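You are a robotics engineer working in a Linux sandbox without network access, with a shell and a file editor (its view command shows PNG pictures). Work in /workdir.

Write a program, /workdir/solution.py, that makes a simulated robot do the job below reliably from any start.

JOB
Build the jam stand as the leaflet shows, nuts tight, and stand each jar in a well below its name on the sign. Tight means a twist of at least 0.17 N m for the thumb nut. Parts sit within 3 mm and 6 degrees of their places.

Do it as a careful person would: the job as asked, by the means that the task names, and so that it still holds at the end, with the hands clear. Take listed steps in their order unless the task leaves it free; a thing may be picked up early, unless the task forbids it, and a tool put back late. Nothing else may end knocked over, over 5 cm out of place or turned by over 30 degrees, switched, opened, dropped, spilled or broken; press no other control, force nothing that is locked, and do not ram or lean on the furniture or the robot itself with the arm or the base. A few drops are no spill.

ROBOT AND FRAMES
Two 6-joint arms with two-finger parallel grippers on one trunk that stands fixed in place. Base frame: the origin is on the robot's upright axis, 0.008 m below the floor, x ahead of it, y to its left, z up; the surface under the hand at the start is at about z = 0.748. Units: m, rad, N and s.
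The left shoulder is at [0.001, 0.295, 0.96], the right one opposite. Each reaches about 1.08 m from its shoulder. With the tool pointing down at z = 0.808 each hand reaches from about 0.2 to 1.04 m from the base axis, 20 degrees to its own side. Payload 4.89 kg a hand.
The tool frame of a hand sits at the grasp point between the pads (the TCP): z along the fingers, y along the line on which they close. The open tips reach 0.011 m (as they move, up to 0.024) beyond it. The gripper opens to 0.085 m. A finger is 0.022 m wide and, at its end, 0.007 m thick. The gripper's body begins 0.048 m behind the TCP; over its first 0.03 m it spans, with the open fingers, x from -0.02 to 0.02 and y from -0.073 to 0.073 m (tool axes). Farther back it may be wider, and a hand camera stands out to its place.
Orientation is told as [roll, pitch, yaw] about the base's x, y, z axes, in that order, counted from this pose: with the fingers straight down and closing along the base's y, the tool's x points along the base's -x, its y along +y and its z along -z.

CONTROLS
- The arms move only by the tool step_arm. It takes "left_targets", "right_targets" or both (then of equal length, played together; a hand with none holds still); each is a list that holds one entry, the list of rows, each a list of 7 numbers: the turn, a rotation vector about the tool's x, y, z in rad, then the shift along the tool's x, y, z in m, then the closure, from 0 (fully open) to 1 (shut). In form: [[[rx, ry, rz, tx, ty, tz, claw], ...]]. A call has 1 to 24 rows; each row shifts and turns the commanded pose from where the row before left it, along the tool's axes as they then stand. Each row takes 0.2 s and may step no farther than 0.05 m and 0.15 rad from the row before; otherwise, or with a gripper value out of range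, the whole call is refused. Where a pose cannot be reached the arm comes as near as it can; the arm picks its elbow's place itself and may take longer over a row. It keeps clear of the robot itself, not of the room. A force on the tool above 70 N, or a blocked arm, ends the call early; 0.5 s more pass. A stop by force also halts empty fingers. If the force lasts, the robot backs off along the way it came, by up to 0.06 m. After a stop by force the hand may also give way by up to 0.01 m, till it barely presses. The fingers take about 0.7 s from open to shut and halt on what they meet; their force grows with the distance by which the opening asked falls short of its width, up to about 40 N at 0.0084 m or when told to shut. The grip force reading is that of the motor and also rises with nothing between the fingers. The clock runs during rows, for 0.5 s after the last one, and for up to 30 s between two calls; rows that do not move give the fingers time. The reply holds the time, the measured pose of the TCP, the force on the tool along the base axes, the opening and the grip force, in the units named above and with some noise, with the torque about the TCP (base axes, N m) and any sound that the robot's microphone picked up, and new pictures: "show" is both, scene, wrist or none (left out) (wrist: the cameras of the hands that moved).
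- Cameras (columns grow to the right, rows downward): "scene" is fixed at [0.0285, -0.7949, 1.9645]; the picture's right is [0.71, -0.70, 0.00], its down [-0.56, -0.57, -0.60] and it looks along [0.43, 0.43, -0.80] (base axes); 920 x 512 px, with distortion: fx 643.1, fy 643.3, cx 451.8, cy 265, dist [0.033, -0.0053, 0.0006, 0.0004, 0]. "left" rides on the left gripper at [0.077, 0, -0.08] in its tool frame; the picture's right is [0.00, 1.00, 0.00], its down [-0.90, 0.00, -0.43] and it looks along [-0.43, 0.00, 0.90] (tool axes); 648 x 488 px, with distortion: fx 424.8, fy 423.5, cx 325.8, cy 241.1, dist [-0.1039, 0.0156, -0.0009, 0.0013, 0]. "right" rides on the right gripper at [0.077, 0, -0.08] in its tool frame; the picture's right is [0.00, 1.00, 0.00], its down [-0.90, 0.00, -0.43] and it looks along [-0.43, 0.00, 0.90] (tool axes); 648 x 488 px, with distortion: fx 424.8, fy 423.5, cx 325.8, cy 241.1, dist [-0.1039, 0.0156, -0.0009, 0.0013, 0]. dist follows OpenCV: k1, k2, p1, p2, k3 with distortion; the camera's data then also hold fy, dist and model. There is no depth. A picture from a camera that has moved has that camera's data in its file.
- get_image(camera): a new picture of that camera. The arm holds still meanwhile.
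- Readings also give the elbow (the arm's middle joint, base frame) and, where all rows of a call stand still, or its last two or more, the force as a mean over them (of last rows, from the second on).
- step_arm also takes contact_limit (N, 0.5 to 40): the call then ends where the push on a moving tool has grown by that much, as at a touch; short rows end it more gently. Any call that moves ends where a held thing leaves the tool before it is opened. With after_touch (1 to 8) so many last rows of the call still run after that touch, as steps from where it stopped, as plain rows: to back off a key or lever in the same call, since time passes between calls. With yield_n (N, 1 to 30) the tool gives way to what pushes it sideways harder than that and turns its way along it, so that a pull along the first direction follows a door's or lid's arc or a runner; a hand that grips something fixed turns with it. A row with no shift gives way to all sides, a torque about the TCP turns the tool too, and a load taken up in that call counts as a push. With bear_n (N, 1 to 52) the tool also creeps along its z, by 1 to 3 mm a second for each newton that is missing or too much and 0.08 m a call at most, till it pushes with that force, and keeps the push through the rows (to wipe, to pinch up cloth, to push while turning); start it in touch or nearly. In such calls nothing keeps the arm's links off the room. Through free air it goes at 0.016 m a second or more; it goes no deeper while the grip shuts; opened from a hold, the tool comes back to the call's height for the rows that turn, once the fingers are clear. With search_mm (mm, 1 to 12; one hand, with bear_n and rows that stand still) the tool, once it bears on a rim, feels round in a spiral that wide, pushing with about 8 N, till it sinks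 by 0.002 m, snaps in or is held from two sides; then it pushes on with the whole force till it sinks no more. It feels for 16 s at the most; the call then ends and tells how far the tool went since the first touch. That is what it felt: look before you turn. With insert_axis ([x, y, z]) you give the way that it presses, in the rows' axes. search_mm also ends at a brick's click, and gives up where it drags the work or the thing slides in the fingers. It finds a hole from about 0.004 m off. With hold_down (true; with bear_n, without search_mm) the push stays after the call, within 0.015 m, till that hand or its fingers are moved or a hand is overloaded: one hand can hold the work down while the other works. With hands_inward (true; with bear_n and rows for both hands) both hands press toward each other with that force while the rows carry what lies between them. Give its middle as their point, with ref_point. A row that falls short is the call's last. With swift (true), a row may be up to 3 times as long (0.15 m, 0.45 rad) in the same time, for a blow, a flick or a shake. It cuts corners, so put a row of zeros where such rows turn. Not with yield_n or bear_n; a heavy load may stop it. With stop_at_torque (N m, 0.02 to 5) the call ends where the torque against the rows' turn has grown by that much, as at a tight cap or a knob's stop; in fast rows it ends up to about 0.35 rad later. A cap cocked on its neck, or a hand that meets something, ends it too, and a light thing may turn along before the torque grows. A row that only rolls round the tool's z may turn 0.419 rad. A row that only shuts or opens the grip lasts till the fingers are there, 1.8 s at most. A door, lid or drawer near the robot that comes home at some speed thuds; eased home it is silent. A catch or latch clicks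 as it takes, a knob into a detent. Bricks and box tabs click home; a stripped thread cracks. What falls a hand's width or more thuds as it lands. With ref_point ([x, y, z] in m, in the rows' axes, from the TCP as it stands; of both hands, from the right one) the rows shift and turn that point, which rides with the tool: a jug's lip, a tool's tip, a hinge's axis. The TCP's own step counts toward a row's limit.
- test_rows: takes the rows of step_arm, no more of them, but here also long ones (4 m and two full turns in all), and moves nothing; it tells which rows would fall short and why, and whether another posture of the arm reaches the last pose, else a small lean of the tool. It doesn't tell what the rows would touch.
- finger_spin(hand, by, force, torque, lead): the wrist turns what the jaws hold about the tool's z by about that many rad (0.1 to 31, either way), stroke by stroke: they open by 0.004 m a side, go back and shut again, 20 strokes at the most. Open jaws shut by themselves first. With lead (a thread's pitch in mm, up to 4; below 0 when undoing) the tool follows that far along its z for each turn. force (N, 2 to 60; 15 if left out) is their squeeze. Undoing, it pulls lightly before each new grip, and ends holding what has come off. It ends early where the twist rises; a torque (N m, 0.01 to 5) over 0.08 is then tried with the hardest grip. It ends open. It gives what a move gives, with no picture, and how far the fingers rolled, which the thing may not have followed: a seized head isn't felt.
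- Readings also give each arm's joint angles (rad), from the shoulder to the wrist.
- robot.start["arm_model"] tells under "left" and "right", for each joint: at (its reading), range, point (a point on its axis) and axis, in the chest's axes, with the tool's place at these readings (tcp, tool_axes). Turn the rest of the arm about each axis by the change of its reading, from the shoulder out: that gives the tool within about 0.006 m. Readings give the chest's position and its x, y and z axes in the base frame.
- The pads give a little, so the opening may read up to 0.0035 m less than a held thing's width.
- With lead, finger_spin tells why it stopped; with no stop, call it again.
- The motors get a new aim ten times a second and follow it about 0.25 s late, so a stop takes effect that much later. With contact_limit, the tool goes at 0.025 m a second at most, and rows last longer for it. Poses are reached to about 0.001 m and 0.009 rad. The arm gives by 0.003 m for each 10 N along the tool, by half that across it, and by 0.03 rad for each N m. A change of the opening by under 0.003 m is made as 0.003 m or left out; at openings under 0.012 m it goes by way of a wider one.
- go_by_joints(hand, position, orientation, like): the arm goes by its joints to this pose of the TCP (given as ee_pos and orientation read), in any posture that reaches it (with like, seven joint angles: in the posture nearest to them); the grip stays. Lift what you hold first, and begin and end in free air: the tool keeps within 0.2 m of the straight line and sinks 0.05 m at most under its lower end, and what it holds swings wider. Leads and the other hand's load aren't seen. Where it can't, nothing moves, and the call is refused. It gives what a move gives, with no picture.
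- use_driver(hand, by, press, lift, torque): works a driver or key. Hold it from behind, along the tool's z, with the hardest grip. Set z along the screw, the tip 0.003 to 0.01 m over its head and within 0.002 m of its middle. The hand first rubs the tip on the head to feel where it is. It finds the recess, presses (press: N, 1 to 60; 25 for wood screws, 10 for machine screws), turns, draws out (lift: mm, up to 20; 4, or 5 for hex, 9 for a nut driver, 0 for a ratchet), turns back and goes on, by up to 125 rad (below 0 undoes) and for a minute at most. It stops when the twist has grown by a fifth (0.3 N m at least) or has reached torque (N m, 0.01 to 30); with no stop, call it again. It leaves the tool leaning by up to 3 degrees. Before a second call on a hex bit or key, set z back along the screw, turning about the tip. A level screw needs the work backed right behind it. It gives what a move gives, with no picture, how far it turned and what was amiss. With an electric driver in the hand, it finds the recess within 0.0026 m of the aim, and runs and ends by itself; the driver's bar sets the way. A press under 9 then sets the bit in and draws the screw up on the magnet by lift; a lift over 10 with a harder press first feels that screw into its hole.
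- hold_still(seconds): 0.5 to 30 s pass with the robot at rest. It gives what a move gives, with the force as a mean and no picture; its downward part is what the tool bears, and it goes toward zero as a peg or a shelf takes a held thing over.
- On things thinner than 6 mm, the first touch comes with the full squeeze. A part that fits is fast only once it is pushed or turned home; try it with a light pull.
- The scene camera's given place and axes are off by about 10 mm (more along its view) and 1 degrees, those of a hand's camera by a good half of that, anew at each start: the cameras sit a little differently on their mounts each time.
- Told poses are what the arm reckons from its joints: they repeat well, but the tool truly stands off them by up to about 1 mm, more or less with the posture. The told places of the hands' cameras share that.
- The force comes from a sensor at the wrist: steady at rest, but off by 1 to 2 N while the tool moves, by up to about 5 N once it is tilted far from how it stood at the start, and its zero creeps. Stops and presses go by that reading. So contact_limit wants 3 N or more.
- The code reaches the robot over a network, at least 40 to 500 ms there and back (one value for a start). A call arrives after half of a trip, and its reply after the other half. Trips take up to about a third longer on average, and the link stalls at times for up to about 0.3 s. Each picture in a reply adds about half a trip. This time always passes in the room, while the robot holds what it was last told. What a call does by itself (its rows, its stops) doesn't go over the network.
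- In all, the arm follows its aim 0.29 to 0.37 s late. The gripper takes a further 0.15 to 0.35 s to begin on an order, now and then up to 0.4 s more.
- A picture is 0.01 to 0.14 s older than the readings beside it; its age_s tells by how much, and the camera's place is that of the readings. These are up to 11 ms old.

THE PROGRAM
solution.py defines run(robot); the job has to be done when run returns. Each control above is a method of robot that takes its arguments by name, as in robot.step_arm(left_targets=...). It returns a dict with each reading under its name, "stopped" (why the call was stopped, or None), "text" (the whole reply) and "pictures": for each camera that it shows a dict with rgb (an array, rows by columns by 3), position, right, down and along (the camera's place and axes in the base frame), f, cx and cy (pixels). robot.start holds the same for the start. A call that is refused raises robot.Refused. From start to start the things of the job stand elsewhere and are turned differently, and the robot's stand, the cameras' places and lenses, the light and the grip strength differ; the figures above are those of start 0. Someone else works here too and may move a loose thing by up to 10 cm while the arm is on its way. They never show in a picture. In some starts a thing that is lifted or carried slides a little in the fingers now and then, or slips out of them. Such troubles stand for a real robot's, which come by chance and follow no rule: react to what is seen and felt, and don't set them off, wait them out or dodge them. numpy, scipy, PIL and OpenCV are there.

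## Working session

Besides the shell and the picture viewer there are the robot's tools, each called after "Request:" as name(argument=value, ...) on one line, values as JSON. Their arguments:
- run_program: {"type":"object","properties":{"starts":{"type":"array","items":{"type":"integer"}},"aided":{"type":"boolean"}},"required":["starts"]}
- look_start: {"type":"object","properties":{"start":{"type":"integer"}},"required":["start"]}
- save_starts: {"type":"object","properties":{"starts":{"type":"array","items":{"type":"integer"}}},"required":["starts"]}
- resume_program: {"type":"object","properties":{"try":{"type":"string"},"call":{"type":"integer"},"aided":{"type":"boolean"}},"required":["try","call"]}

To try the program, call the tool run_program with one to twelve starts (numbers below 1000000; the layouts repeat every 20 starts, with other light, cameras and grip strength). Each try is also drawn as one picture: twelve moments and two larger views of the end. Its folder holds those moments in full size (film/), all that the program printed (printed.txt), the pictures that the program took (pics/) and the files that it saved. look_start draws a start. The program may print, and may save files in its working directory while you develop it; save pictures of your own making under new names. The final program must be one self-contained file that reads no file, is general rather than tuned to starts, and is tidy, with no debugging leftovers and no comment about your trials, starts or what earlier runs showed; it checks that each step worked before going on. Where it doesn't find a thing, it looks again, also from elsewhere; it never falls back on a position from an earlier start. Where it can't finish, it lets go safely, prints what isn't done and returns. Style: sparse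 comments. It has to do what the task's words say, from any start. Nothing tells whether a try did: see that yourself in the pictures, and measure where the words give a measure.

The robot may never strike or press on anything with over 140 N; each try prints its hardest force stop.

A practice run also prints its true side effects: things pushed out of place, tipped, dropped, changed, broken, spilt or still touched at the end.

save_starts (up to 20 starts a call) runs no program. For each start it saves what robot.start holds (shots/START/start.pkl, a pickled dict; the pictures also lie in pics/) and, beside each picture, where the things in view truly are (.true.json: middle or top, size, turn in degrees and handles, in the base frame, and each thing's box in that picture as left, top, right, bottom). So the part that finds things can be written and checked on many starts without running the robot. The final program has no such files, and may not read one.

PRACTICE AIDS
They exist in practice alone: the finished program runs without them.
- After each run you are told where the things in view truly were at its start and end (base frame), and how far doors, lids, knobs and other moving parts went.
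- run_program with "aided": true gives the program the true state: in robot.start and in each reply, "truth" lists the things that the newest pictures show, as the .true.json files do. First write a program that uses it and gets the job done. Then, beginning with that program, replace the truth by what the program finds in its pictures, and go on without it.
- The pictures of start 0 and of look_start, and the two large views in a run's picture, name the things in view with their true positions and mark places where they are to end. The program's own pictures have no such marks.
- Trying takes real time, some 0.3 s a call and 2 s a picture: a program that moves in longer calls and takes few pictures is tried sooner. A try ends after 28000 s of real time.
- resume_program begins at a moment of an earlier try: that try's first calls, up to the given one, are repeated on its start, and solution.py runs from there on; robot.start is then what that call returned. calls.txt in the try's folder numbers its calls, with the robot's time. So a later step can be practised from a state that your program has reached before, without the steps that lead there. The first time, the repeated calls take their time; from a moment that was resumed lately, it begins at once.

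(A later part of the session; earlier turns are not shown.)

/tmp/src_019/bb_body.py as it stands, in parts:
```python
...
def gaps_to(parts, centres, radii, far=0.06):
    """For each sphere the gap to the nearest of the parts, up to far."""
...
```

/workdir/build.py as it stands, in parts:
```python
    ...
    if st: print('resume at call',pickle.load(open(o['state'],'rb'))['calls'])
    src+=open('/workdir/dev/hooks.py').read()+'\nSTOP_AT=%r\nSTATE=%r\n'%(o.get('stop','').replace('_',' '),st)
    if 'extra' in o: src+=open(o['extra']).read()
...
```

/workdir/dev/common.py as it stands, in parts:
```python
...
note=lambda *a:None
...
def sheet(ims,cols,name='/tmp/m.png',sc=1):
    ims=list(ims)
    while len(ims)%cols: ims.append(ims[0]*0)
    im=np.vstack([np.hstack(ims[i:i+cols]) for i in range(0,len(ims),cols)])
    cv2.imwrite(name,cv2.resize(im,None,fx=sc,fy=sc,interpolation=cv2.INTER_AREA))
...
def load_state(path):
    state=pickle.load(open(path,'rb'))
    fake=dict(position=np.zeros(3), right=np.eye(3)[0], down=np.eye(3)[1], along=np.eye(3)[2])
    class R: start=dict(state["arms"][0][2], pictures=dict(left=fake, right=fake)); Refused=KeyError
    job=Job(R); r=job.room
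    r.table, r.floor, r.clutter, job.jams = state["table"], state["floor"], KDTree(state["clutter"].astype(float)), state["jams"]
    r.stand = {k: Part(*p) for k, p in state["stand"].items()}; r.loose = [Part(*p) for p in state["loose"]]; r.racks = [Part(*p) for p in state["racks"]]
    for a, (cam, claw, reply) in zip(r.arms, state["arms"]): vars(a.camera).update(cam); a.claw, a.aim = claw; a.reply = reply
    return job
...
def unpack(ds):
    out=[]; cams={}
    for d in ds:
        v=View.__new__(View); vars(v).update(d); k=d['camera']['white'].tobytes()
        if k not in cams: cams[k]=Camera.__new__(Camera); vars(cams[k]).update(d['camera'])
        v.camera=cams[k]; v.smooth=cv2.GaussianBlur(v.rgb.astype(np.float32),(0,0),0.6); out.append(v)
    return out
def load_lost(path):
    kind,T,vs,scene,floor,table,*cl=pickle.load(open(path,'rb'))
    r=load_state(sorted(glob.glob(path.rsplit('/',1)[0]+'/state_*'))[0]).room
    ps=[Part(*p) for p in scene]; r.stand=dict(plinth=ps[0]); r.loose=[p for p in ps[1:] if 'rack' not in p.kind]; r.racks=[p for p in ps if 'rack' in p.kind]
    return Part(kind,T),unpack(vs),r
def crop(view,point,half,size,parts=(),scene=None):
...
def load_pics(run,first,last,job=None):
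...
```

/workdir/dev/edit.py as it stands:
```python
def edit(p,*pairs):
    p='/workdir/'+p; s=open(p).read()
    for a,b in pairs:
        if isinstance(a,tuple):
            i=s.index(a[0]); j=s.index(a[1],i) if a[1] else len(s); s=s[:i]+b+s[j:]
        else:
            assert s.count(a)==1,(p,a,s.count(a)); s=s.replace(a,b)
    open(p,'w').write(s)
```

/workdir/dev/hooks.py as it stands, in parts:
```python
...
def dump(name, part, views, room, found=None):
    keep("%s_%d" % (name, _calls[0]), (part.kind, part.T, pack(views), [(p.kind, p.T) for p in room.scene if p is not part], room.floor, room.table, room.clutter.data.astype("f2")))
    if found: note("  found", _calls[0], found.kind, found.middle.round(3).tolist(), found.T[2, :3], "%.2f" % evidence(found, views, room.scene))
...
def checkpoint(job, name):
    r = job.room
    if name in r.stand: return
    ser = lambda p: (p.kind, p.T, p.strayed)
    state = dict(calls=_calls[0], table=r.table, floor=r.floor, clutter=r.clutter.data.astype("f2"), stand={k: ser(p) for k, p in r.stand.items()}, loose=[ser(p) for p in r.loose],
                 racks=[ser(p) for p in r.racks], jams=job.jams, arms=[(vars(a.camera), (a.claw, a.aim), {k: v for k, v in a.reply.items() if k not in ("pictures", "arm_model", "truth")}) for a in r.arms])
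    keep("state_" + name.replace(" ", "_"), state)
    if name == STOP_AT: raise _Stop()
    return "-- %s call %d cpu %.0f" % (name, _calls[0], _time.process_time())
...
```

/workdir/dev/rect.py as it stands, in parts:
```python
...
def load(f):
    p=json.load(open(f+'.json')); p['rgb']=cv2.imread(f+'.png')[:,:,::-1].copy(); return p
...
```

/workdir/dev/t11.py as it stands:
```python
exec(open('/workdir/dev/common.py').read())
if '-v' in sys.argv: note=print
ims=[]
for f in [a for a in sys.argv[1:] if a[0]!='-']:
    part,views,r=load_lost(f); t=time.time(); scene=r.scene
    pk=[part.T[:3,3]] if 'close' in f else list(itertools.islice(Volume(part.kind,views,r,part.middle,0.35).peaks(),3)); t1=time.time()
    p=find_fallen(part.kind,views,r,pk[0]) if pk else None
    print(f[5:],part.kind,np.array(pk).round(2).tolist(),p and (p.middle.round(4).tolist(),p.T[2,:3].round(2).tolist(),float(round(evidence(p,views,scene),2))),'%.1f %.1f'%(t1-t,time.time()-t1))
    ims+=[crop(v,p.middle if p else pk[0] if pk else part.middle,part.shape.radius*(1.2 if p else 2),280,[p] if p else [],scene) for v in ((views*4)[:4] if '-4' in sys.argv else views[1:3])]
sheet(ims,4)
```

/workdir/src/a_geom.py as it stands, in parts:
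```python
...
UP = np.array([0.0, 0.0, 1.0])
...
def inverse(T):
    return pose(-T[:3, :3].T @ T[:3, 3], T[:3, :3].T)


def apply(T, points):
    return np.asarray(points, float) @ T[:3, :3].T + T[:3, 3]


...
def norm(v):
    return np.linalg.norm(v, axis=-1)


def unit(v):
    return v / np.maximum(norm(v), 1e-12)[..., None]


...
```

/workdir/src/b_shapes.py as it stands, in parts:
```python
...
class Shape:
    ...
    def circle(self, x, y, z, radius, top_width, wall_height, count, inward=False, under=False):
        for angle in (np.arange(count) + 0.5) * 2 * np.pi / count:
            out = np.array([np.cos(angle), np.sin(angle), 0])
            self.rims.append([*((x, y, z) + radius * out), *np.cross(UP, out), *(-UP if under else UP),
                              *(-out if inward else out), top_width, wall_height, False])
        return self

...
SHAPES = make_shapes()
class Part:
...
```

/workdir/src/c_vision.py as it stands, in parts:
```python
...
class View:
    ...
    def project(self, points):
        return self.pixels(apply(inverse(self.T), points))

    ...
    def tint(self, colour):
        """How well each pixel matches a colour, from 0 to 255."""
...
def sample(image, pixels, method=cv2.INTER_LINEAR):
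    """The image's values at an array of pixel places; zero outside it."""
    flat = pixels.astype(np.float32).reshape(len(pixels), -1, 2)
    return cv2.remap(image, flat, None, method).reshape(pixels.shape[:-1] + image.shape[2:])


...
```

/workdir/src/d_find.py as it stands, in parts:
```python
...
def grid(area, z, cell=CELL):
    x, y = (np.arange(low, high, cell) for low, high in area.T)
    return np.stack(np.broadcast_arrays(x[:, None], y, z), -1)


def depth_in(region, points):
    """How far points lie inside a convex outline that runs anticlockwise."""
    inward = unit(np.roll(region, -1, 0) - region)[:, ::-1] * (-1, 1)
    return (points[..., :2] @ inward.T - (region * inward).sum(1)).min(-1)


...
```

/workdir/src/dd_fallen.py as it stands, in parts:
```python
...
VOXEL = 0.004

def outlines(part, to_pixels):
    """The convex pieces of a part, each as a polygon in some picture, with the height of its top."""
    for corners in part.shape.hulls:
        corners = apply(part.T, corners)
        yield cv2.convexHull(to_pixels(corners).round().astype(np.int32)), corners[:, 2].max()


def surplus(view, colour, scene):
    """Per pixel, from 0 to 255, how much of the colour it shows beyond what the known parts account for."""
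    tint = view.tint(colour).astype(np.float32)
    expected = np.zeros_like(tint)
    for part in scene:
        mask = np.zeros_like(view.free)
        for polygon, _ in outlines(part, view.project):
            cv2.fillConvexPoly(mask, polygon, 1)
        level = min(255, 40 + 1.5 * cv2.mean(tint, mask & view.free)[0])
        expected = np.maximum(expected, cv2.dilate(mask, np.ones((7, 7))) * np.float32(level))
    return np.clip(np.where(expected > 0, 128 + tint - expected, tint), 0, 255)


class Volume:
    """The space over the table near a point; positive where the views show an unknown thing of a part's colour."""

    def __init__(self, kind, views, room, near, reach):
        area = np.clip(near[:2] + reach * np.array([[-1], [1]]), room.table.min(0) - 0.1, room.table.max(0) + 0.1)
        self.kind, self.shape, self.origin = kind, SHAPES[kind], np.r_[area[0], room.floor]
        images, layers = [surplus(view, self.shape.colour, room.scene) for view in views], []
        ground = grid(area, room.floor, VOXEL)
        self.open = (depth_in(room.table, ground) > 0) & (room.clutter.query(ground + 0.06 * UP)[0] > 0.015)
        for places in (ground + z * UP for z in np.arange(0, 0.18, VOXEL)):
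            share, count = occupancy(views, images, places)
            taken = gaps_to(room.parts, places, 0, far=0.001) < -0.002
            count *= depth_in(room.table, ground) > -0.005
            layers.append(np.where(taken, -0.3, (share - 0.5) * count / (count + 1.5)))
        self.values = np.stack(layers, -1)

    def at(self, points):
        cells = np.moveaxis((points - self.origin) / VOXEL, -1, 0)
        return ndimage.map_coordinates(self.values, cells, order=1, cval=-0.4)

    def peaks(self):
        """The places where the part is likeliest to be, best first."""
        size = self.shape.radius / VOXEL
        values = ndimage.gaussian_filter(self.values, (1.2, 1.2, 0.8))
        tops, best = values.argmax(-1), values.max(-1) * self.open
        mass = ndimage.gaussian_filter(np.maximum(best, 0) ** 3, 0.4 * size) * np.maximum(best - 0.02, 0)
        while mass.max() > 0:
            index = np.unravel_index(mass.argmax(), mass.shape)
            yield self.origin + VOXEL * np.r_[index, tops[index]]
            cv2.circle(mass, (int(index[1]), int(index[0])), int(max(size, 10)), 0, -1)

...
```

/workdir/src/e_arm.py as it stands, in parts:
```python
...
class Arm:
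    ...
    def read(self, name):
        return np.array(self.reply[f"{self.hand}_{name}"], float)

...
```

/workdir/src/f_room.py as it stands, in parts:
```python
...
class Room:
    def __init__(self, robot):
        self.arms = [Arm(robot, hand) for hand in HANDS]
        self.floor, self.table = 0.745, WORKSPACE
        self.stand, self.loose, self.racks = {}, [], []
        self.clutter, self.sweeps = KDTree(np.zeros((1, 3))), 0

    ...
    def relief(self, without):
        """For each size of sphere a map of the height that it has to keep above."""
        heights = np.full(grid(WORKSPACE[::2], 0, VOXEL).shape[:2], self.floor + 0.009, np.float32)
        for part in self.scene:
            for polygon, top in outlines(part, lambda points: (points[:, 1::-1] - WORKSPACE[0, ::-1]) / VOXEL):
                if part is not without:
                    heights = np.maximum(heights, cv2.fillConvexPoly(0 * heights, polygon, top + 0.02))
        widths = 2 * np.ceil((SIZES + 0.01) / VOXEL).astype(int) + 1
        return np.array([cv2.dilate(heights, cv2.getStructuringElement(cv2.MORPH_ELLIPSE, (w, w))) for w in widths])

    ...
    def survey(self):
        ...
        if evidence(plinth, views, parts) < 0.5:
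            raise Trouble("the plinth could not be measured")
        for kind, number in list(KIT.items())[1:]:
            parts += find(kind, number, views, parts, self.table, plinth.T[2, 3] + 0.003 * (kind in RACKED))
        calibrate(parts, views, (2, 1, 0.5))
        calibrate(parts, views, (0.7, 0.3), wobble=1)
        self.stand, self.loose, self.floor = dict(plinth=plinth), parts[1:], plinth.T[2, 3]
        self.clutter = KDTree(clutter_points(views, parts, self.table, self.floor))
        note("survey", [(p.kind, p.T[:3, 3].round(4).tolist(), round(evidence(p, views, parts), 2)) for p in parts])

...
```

```bash
cd /workdir && cat > /tmp/v1.py <<'E'
exec(open('/workdir/dev/common.py').read())
ims=[]
for c in sys.argv[1:]:
    part,views,r=load_lost('runs/%s.pkl'%c)
    ims+=[crop(v,part.middle,0.24,380) for v in (views*4)[:4]]
sheet(ims,4)
E
python /tmp/v1.py 020_start{40/lost_146,40/lost_390,42/lost_272,48/lost_277}; cp /tmp/m.png /tmp/m1.png; python /tmp/v1.py 020_start{49/lost_71,49/lost_373,55/lost_280,56/lost_76}
```

```text
(no output)
```

View /tmp/m1.png

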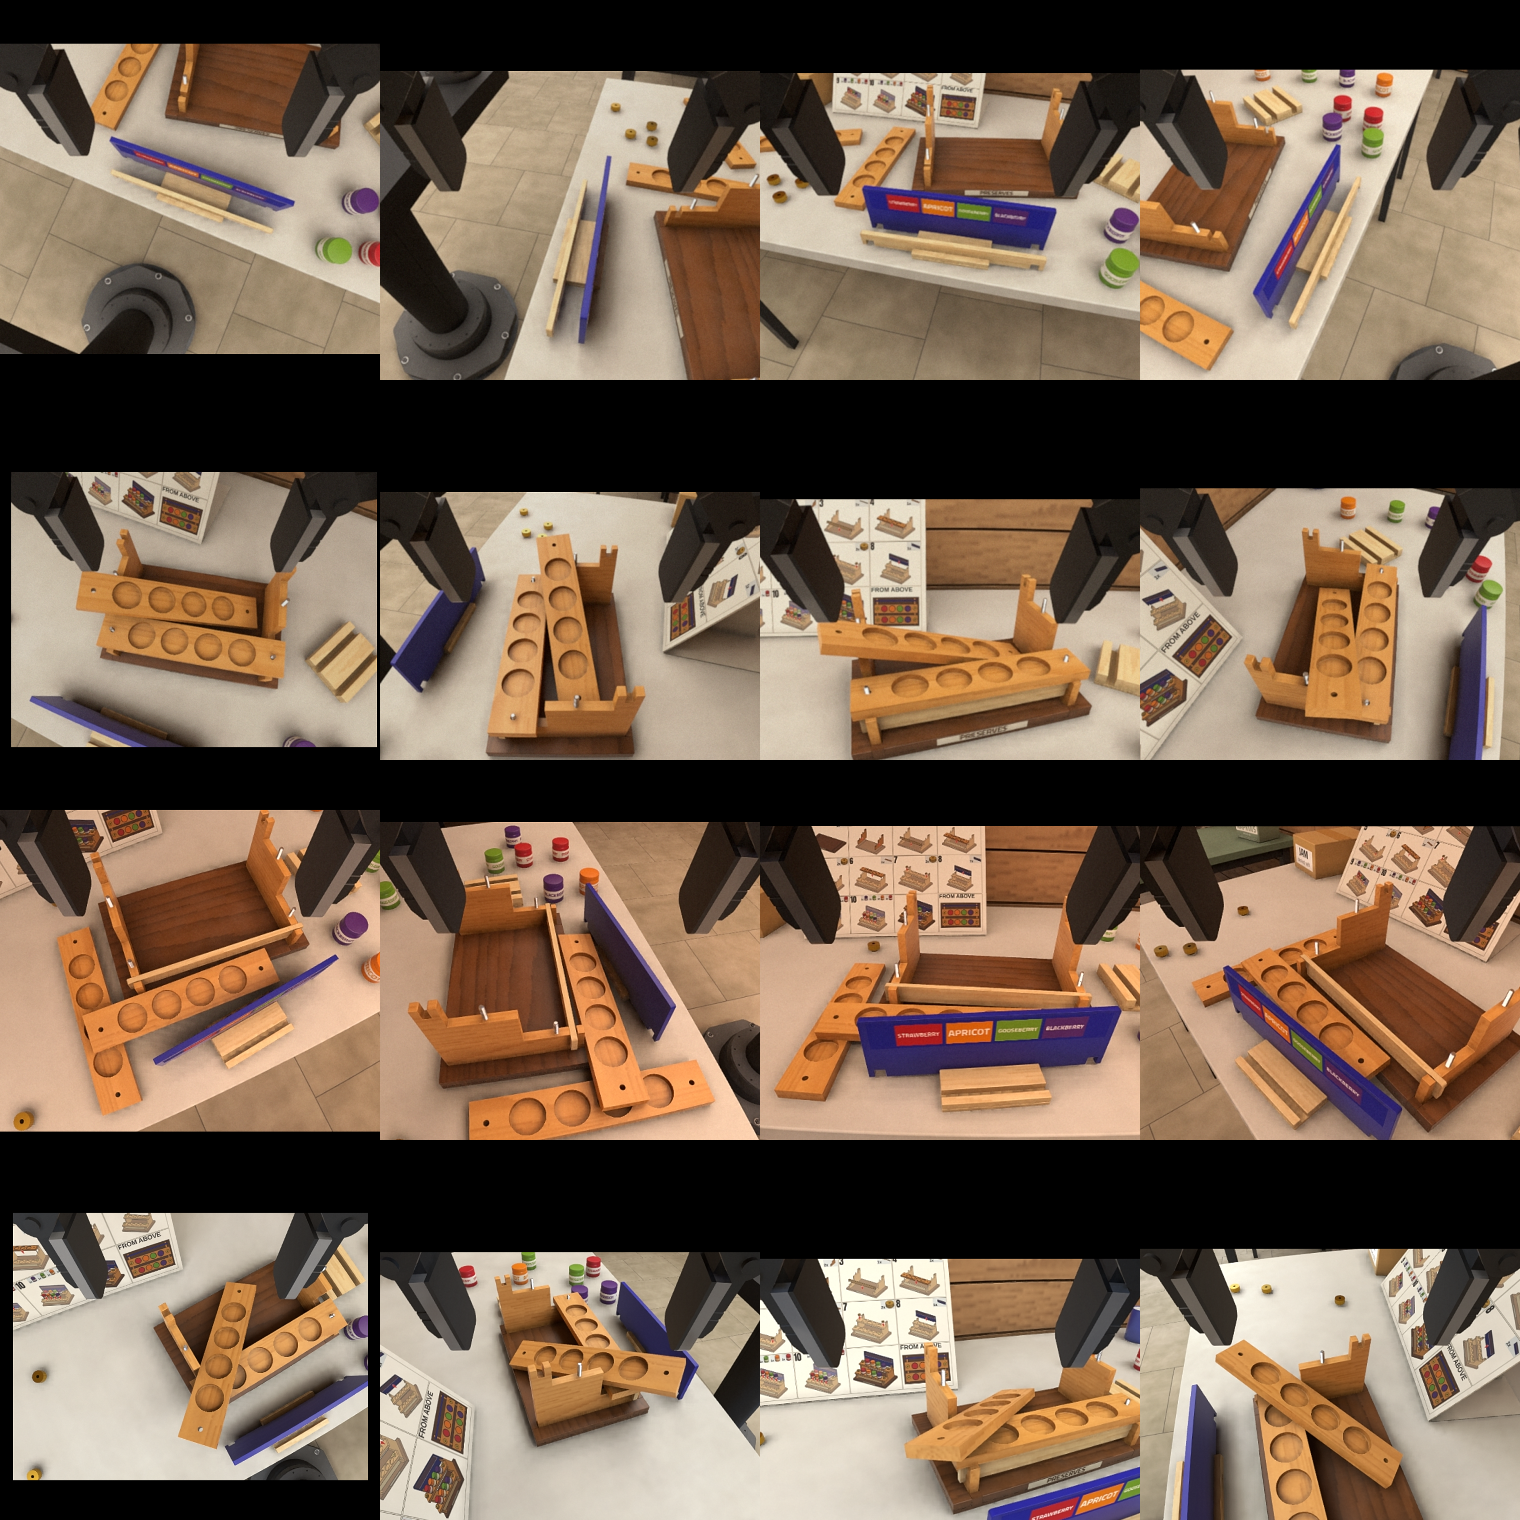

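View /tmp/m.png

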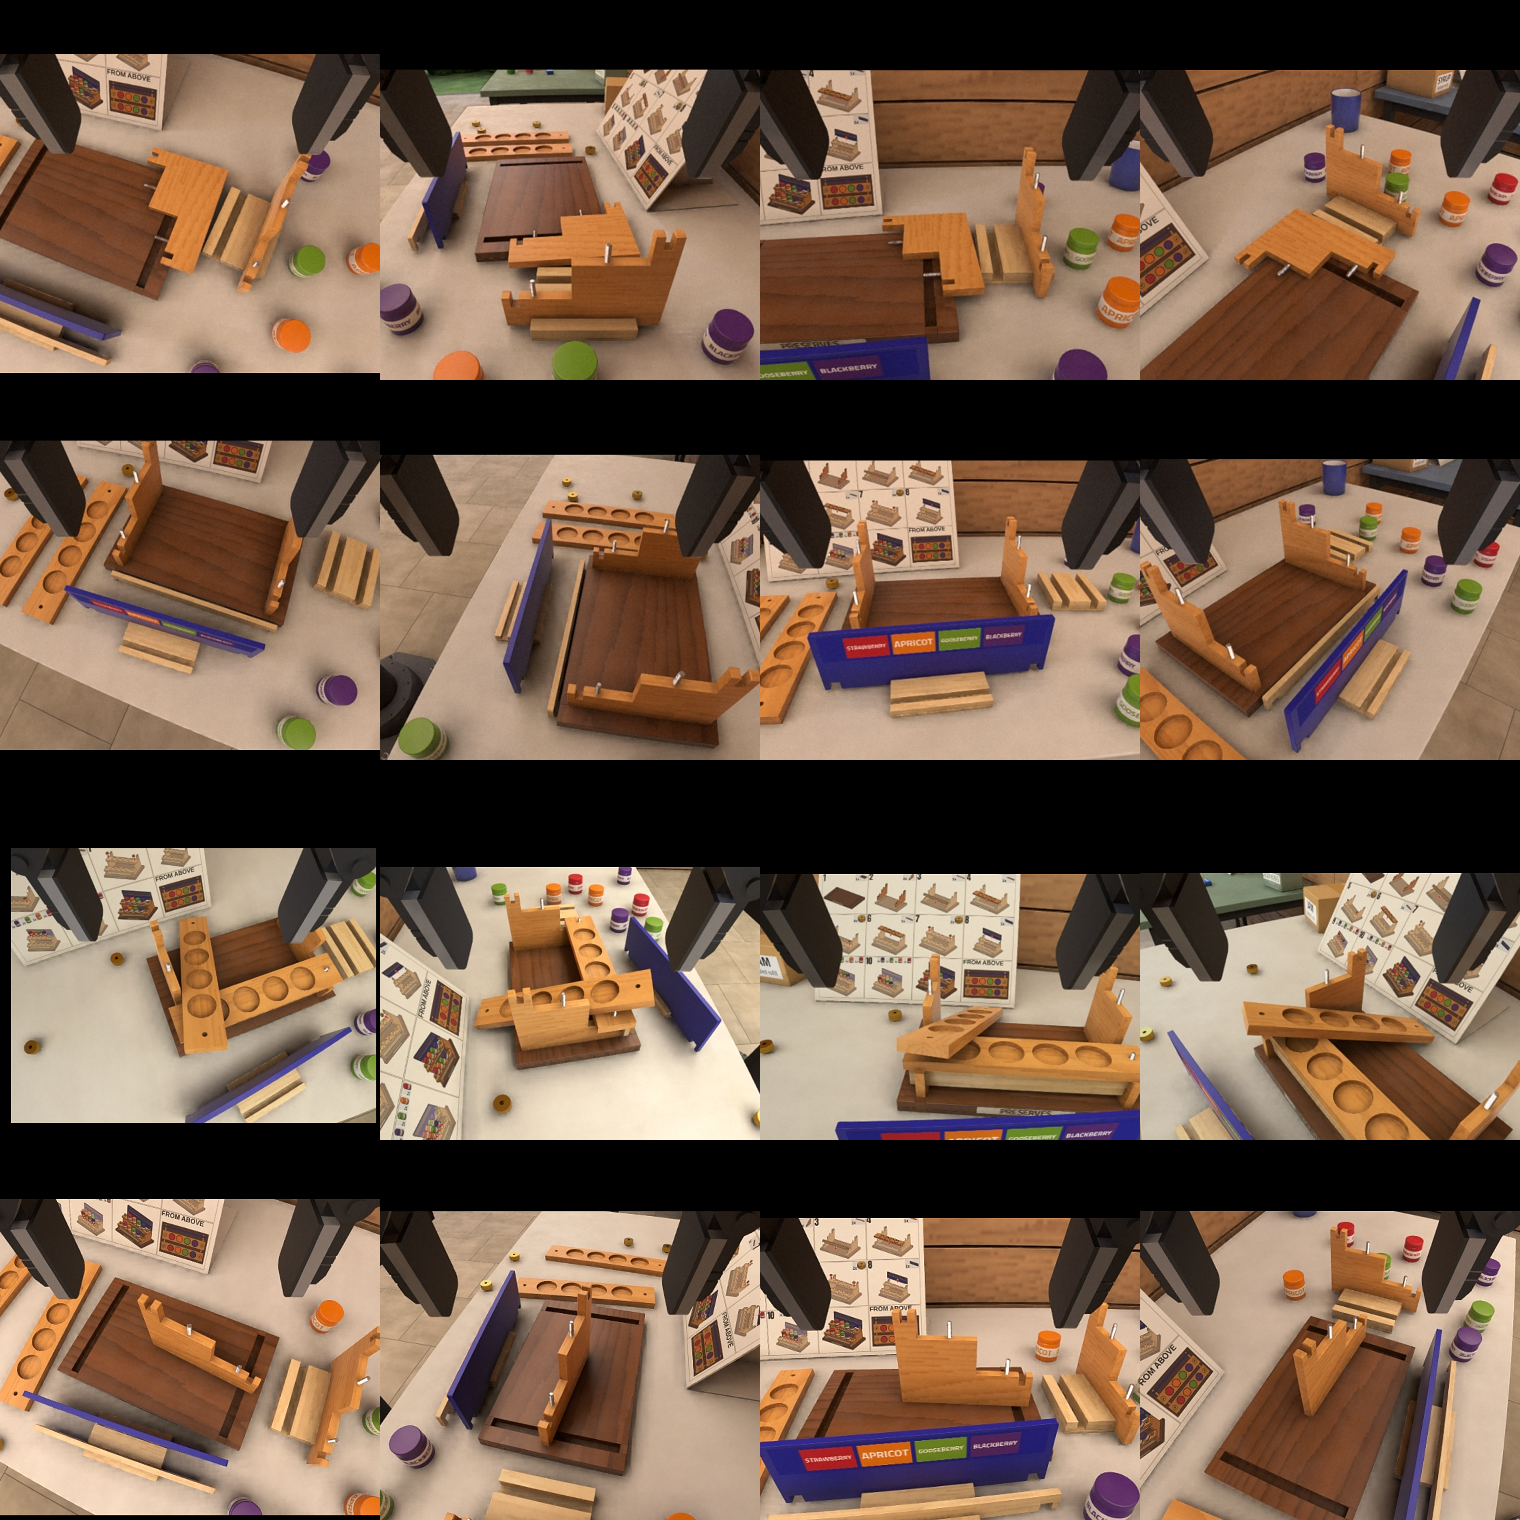

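```bash
cd /workdir && cat > /tmp/v2.py <<'E'
exec(open('/workdir/dev/common.py').read())
ims=[]
for c in sys.argv[1:]:
    part,views,r=load_lost('runs/%s.pkl'%c)
    V=Volume(part.kind,views,r,part.middle,0.35)
    for v in views[:3]:
        s=surplus(v,part.shape.colour,r.scene); v.rgb=cv2.merge([s.astype(np.uint8)]*3); ims.append(crop(v,part.middle,0.24,190))
    m=cv2.merge([np.clip(128+300*V.values.max(-1),0,255).astype(np.uint8)]*3); m[~V.open,0]=255
    for i,p in enumerate(itertools.islice(V.peaks(),3)):
        q=((p-V.origin)/VOXEL).astype(int); cv2.circle(m,(int(q[1]),int(q[0])),6-2*i,(0,0,255),-1)
    ims.append(cv2.resize(m[::-1,::-1],(190,190)))
sheet(ims,8)
E
python /tmp/v2.py 020_start{40/lost_146,40/lost_390,42/lost_272,48/lost_277,49/lost_71,49/lost_373,55/lost_280,56/lost_76}
```

```text
(no output)
```

View /tmp/m.png

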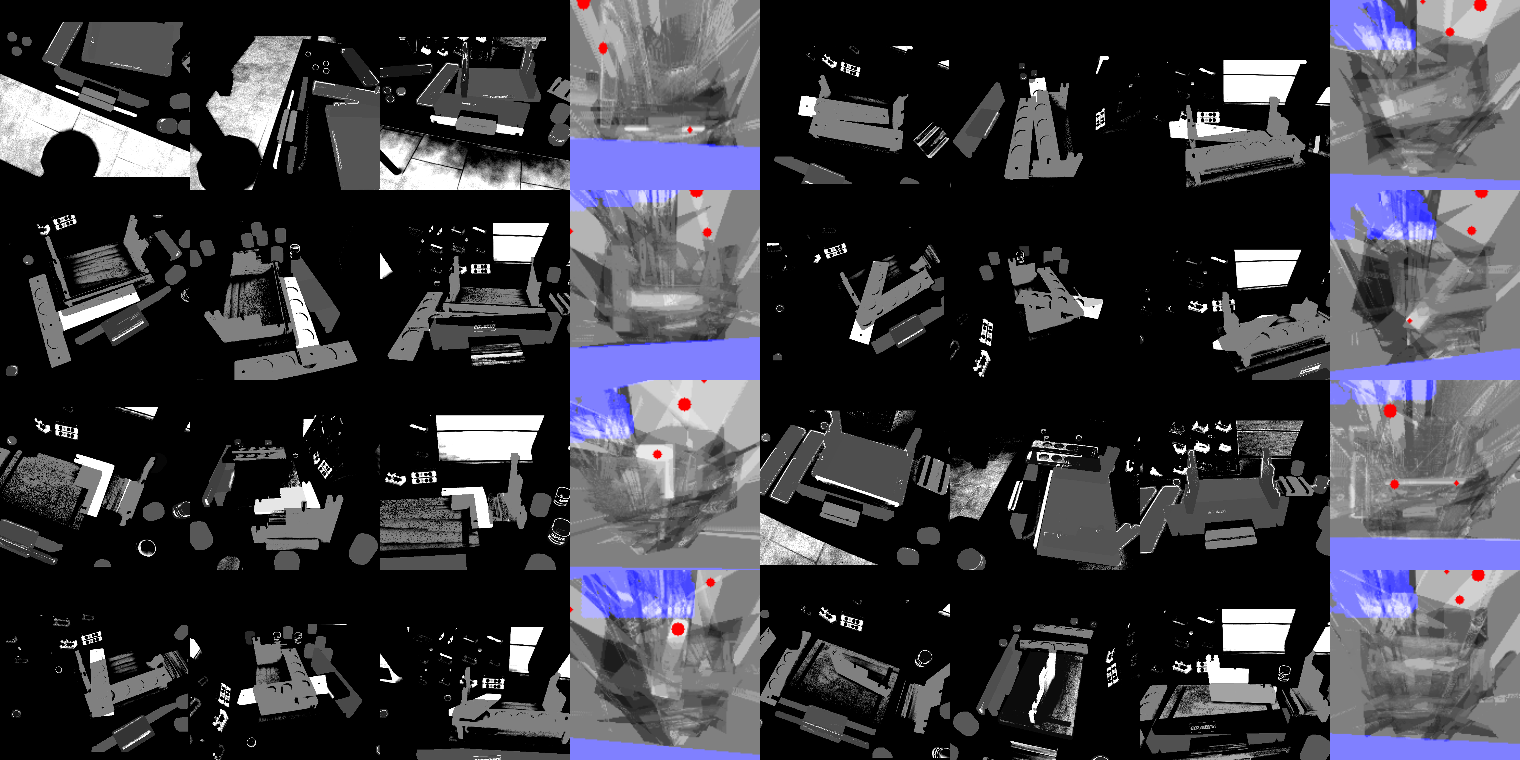

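```bash
cd /workdir && python - <<'E'
exec(open('dev/edit.py').read())
edit('src/dd_fallen.py',
(('def outlines(part','    def at(self'),'''def outlines(part, to_pixels):
    """The convex pieces of a part, each as a polygon in some picture and as its corners."""
    for corners in part.shape.hulls:
        yield cv2.convexHull(to_pixels(apply(part.T, corners)).round().astype(np.int32)), corners


def render(view, scene):
    """For each pixel the distance to the known part that it shows, and that part's place in the scene, or -1."""
    depth, owner = np.full(view.free.shape, 9, np.float32), np.full(view.free.shape, -1)
    for index, part in enumerate(scene):
        camera = inverse(part.T) @ view.T
        for polygon, corners in outlines(part, view.project):
            rows, columns = np.nonzero(cv2.fillConvexPoly(0 * view.free, polygon, 1))
            rays = np.c_[(np.c_[columns, rows] - view.centre) / view.focal, np.ones(len(rows))]
            ends = np.array([[corners.min(0)], [corners.max(0)]]) - camera[:3, 3]
            enter = (ends / (unit(rays) @ camera[:3, :3].T + 1e-12)).min(0).max(1, initial=0)
            nearer = enter < depth[rows, columns]
            depth[rows[nearer], columns[nearer]], owner[rows[nearer], columns[nearer]] = enter[nearer], index
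    return depth, owner


class Palette:
    """How the parts' colours, and those of everything else, look in the room's light."""

    BINS = (64, 64, 16)

    def __init__(self, views, parts):
        pixels = {}
        for view in views:
            owner, bins = render(view, parts)[1], self.bins(view)
            for index, colour in enumerate(["other"] + [part.shape.colour for part in parts], -1):
                mask = cv2.erode(view.free & (owner == index), np.ones((5, 5)))
                pixels[colour] = pixels.get(colour, 0) + np.bincount(bins[mask > 0], minlength=np.prod(self.BINS))
        self.density = {colour: ndimage.gaussian_filter(counts.reshape(self.BINS) / (counts.sum() + 1), 0.8).ravel()
                        for colour, counts in pixels.items()}

    def bins(self, view):
        red, green, blue = cv2.split(np.log((view.smooth + 8) / (view.camera.white + 8)))
        cells = (24 + 24 * (red - green), 28 + 20 * (green - blue), 12 + 5 * np.maximum(red, blue))
        return np.ravel_multi_index(np.array(cells, int), self.BINS, mode="clip")

    def chance(self, view, colour):
        """For each pixel, how likely it is to show the colour."""
        bins, own = self.bins(view), self.density.get(colour, 0 * self.density["other"])
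        return (own[bins] + 1e-4 * view.tint(colour) / 255) / (sum(self.density.values())[bins] + 1e-4)


class Volume:
    """The space over the table near a point; positive where the views show an unknown thing of a part's colour."""

    def __init__(self, kind, views, room, near, reach):
        area = np.clip(near[:2] + reach * np.array([[-1], [1]]), room.table.min(0) - 0.1, room.table.max(0) + 0.1)
        self.kind, self.shape, self.origin = kind, SHAPES[kind], np.r_[area[0], room.floor]
        ground = grid(area, room.floor, VOXEL)
        layers = [ground + z * UP for z in np.arange(0, 0.22, VOXEL)]
        self.prior = np.exp(-2 * (norm((ground - near)[..., :2]) / reach) ** 2) * (depth_in(room.table, ground) > 0)
        self.prior *= room.clutter.query(ground + 0.06 * UP)[0] > 0.015
        alike = np.array([part.shape.colour == self.shape.colour for part in room.scene] + [False], np.uint8)
        votes = np.full(self.prior.shape + (len(layers),), -1.0)
        for view in views:
            depth, owner = render(view, room.scene)
            vote = np.interp(room.palette.chance(view, self.shape.colour), (0.05, 0.5), (-2, 1))
            vote = np.minimum(vote, 1 - 0.75 * cv2.dilate(alike[owner], np.ones((7, 7)))) * view.free
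            for level, places in enumerate(layers):
                at = view.project(places)
                seen = norm(places - view.eye) < sample(depth, at, cv2.INTER_NEAREST)
                votes[..., level] += seen * sample(vote, at)
        taken = np.stack([gaps_to(room.parts, places, 0, far=0.001) < -0.002 for places in layers], -1)
        self.values = np.where(taken, -0.5, np.clip(votes / 5, -0.5, 0.6))
        self.values[depth_in(room.table, ground) < -0.005] = -0.2

'''),
('values.max(-1) * self.open','values.max(-1)'),
('np.maximum(best - 0.02, 0)','np.maximum(best - 0.02, 0) * self.prior'))
edit('src/f_room.py',
('''            for polygon, top in outlines(''','''            for polygon, corners in outlines('''),
('''                    heights = np.maximum(heights, cv2.fillConvexPoly(0 * heights, polygon, top + 0.02))''',
'''                    top = apply(part.T, corners)[:, 2].max()
                    heights = np.maximum(heights, cv2.fillConvexPoly(0 * heights, polygon, top + 0.02))'''),
('self.clutter, self.sweeps = KDTree(np.zeros((1, 3))), 0','self.clutter, self.palette, self.sweeps = KDTree(np.zeros((1, 3))), None, 0'),
('''        note("survey"''','''        self.palette = Palette(views, parts)
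        note("survey"'''))
edit('dev/common.py',('''    return Part(kind,T),unpack(vs),r''','''    r.palette=palette_of(path.rsplit('/',1)[0])
    return Part(kind,T),unpack(vs),r
def palette_of(run):
    import os
    f=run+'/palette.pkl'
    if os.path.exists(f): p=Palette.__new__(Palette); p.density=pickle.load(open(f,'rb')); return p
    job,views=load_pics(run,1,60); p=Palette(views[:20],job.room.parts); pickle.dump(p.density,open(f,'wb')); return p'''))
edit('dev/hooks.py',('jams=job.jams,','jams=job.jams, jar_order=job.jar_order, palette={k: (v * 1e3).astype("f2") for k, v in r.palette.density.items()},'),
('''            r.stand = {k: Part''','''            r.palette = Palette([], []); r.palette.density = {k: v.astype(float) / 1e3 for k, v in state["palette"].items()}; job.jar_order = state["jar_order"]
            r.stand = {k: Part'''))
E
sed -i 's/s=surplus(v,part.shape.colour,r.scene)/s=255*r.palette.chance(v,part.shape.colour)/' /tmp/v2.py; ls runs/020_start40/pics | head -8 | tr '\n' ' '; time python /tmp/v2.py 020_start{40/lost_146,40/lost_390,42/lost_272,48/lost_277,49/lost_71,49/lost_373,55/lost_280,56/lost_76}
```

```text
000_left.json 000_left.png 000_right.json 000_right.png 000_scene.json 000_scene.png 005_left.json 005_left.png Traceback (most recent call last):
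  File "/tmp/v2.py", line 8, in <module>
    m=cv2.merge([np.clip(128+300*V.values.max(-1),0,255).astype(np.uint8)]*3); m[~V.open,0]=255
                                                                                  ^^^^^^
AttributeError: 'Volume' object has no attribute 'open'

real	0m3.875s
user	0m4.510s
sys	0m0.084s
```

View /tmp/m.png

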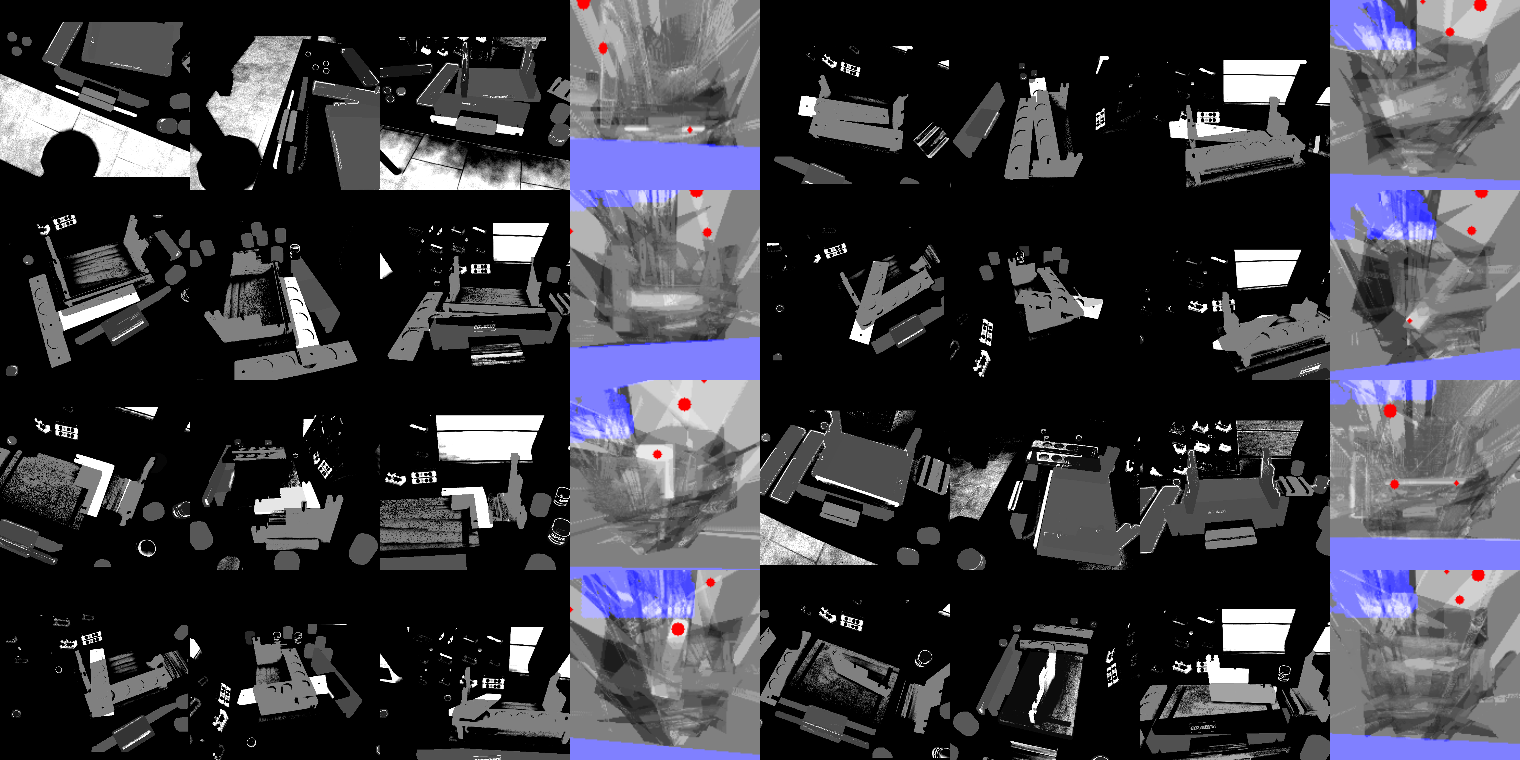

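```bash
cd /workdir && sed -i 's/~V.open/V.prior==0/;s/300\*V/200*V/' /tmp/v2.py; time python /tmp/v2.py 020_start{40/lost_146,40/lost_390,42/lost_272,48/lost_277,49/lost_71,49/lost_373,55/lost_280,56/lost_76}
```

```text
real	0m21.329s
user	0m23.830s
sys	0m0.184s
```

View /tmp/m.png

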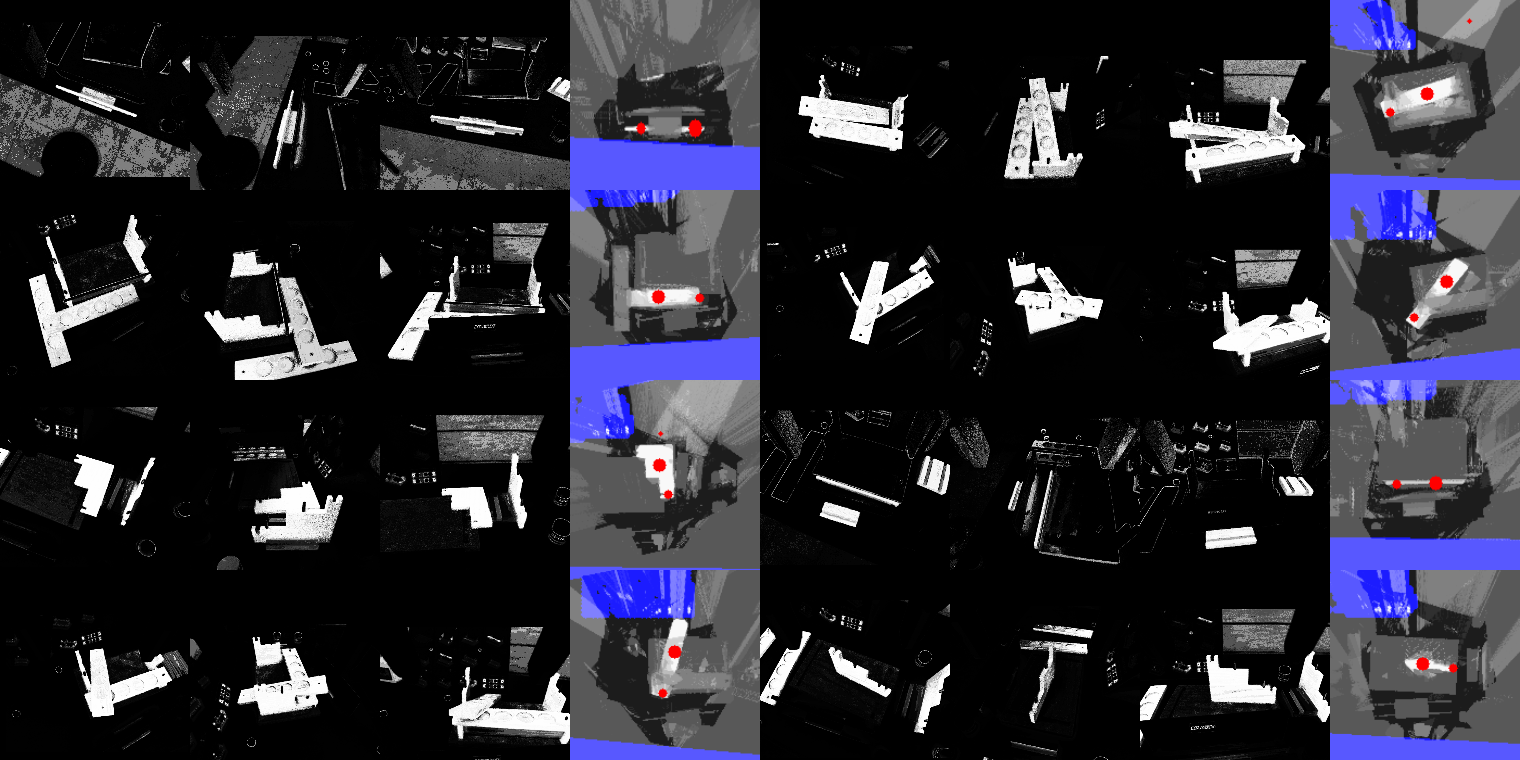

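```bash
cd /workdir && python - <<'E'
exec(open('dev/edit.py').read())
edit('src/dd_fallen.py',('''        return (own[bins] + 1e-4 * view.tint(colour) / 255) / (sum(self.density.values())[bins] + 1e-4)''',
'''        total = sum(self.density.values(), 3 * self.density["other"])
        return (own[bins] + 1e-4 * view.tint(colour) / 255) / (total[bins] + 1e-4)'''))
edit('dev/t11.py',('280,','190,'),('sheet(ims,4)','sheet(ims,8)'),('np.array(pk).round(2).tolist()','np.array(pk[:1]).round(2).tolist()'))
E
time python dev/t11.py runs/020_start{40/lost_146,40/lost_390,42/lost_272,48/lost_277,49/lost_71,49/lost_373,55/lost_280,56/lost_76,48/lost_527,49/lost_241,50/lost_327,50/lost_356,51/lost_321,51/lost_358,55/lost_252,40/lost_316}.pkl
```

```text
020_start40/lost_146.pkl rail [[0.47, -0.16, 0.76]] ([0.474, -0.0666, 0.7545], [0.0, -0.0, 1.0], 0.85) 1.1 5.3
020_start40/lost_390.pkl shelf [[0.74, -0.1, 0.8]] ([0.7307, -0.0725, 0.8173], [0.35, -0.06, 0.93], 0.95) 1.4 6.8
020_start42/lost_272.pkl shelf [[0.74, 0.07, 0.78]] ([0.7343, 0.0668, 0.7585], [0.01, 0.12, 0.99], 0.95) 1.3 6.4
020_start48/lost_277.pkl shelf [[0.75, 0.19, 0.81]] ([0.7095, 0.2301, 0.8198], [-0.27, -0.27, 0.92], 0.99) 1.3 6.3
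020_start49/lost_71.pkl cheek [[0.93, -0.14, 0.77]] ([0.8996, -0.1218, 0.757], [0.0, -1.0, 0.0], 0.87) 1.3 6.0
020_start49/lost_373.pkl rail [[0.75, -0.05, 0.75]] ([0.7448, 0.0086, 0.7413], [-0.0, 0.0, -1.0], 0.52) 1.2 5.4
020_start55/lost_280.pkl shelf [[0.82, 0.0, 0.81]] ([0.7985, 0.0175, 0.8106], [-0.34, -0.1, 0.94], 0.99) 1.3 6.3
020_start56/lost_76.pkl cheek [[0.76, -0.08, 0.82]] ([0.7531, -0.1036, 0.8308], [0.0, -0.0, 1.0], 0.96) 1.3 6.3
020_start48/lost_527.pkl shelf [[0.76, 0.17, 0.81]] ([0.7348, 0.1993, 0.8273], [0.31, -0.31, 0.9], 0.95) 1.3 6.6
020_start49/lost_241.pkl cheek [[0.98, -0.14, 0.75]] None 0.7 4.0
020_start50/lost_327.pkl shelf [[0.74, 0.41, 0.79]] ([0.7462, 0.3787, 0.7949], [-0.35, 0.05, 0.94], 0.95) 1.3 6.0
020_start50/lost_356.pkl shelf [[0.76, 0.39, 0.79]] ([0.7629, 0.3611, 0.8], [-0.38, 0.05, 0.92], 0.94) 1.3 6.7
020_start51/lost_321.pkl sign [[0.58, -0.25, 0.78]] ([0.5719, -0.1343, 0.773], [0.0, -0.0, 1.0], 0.9) 1.2 6.0
020_start51/lost_358.pkl sign [[0.58, -0.14, 0.75]] ([0.596, -0.1388, 0.7451], [-0.0, 0.97, 0.26], 0.96) 1.3 6.4
020_start55/lost_252.pkl shelf [[0.75, 0.15, 0.76]] ([0.7631, 0.151, 0.7689], [-0.02, 0.29, 0.96], 0.96) 1.3 6.8
020_start40/lost_316.pkl shelf [[0.62, 0.11, 0.76]] ([0.6578, 0.0746, 0.8198], [-0.52, 0.0, 0.86], 0.99) 1.4 6.8
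real	2m2.952s
user	3m19.714s
sys	0m0.890s
```

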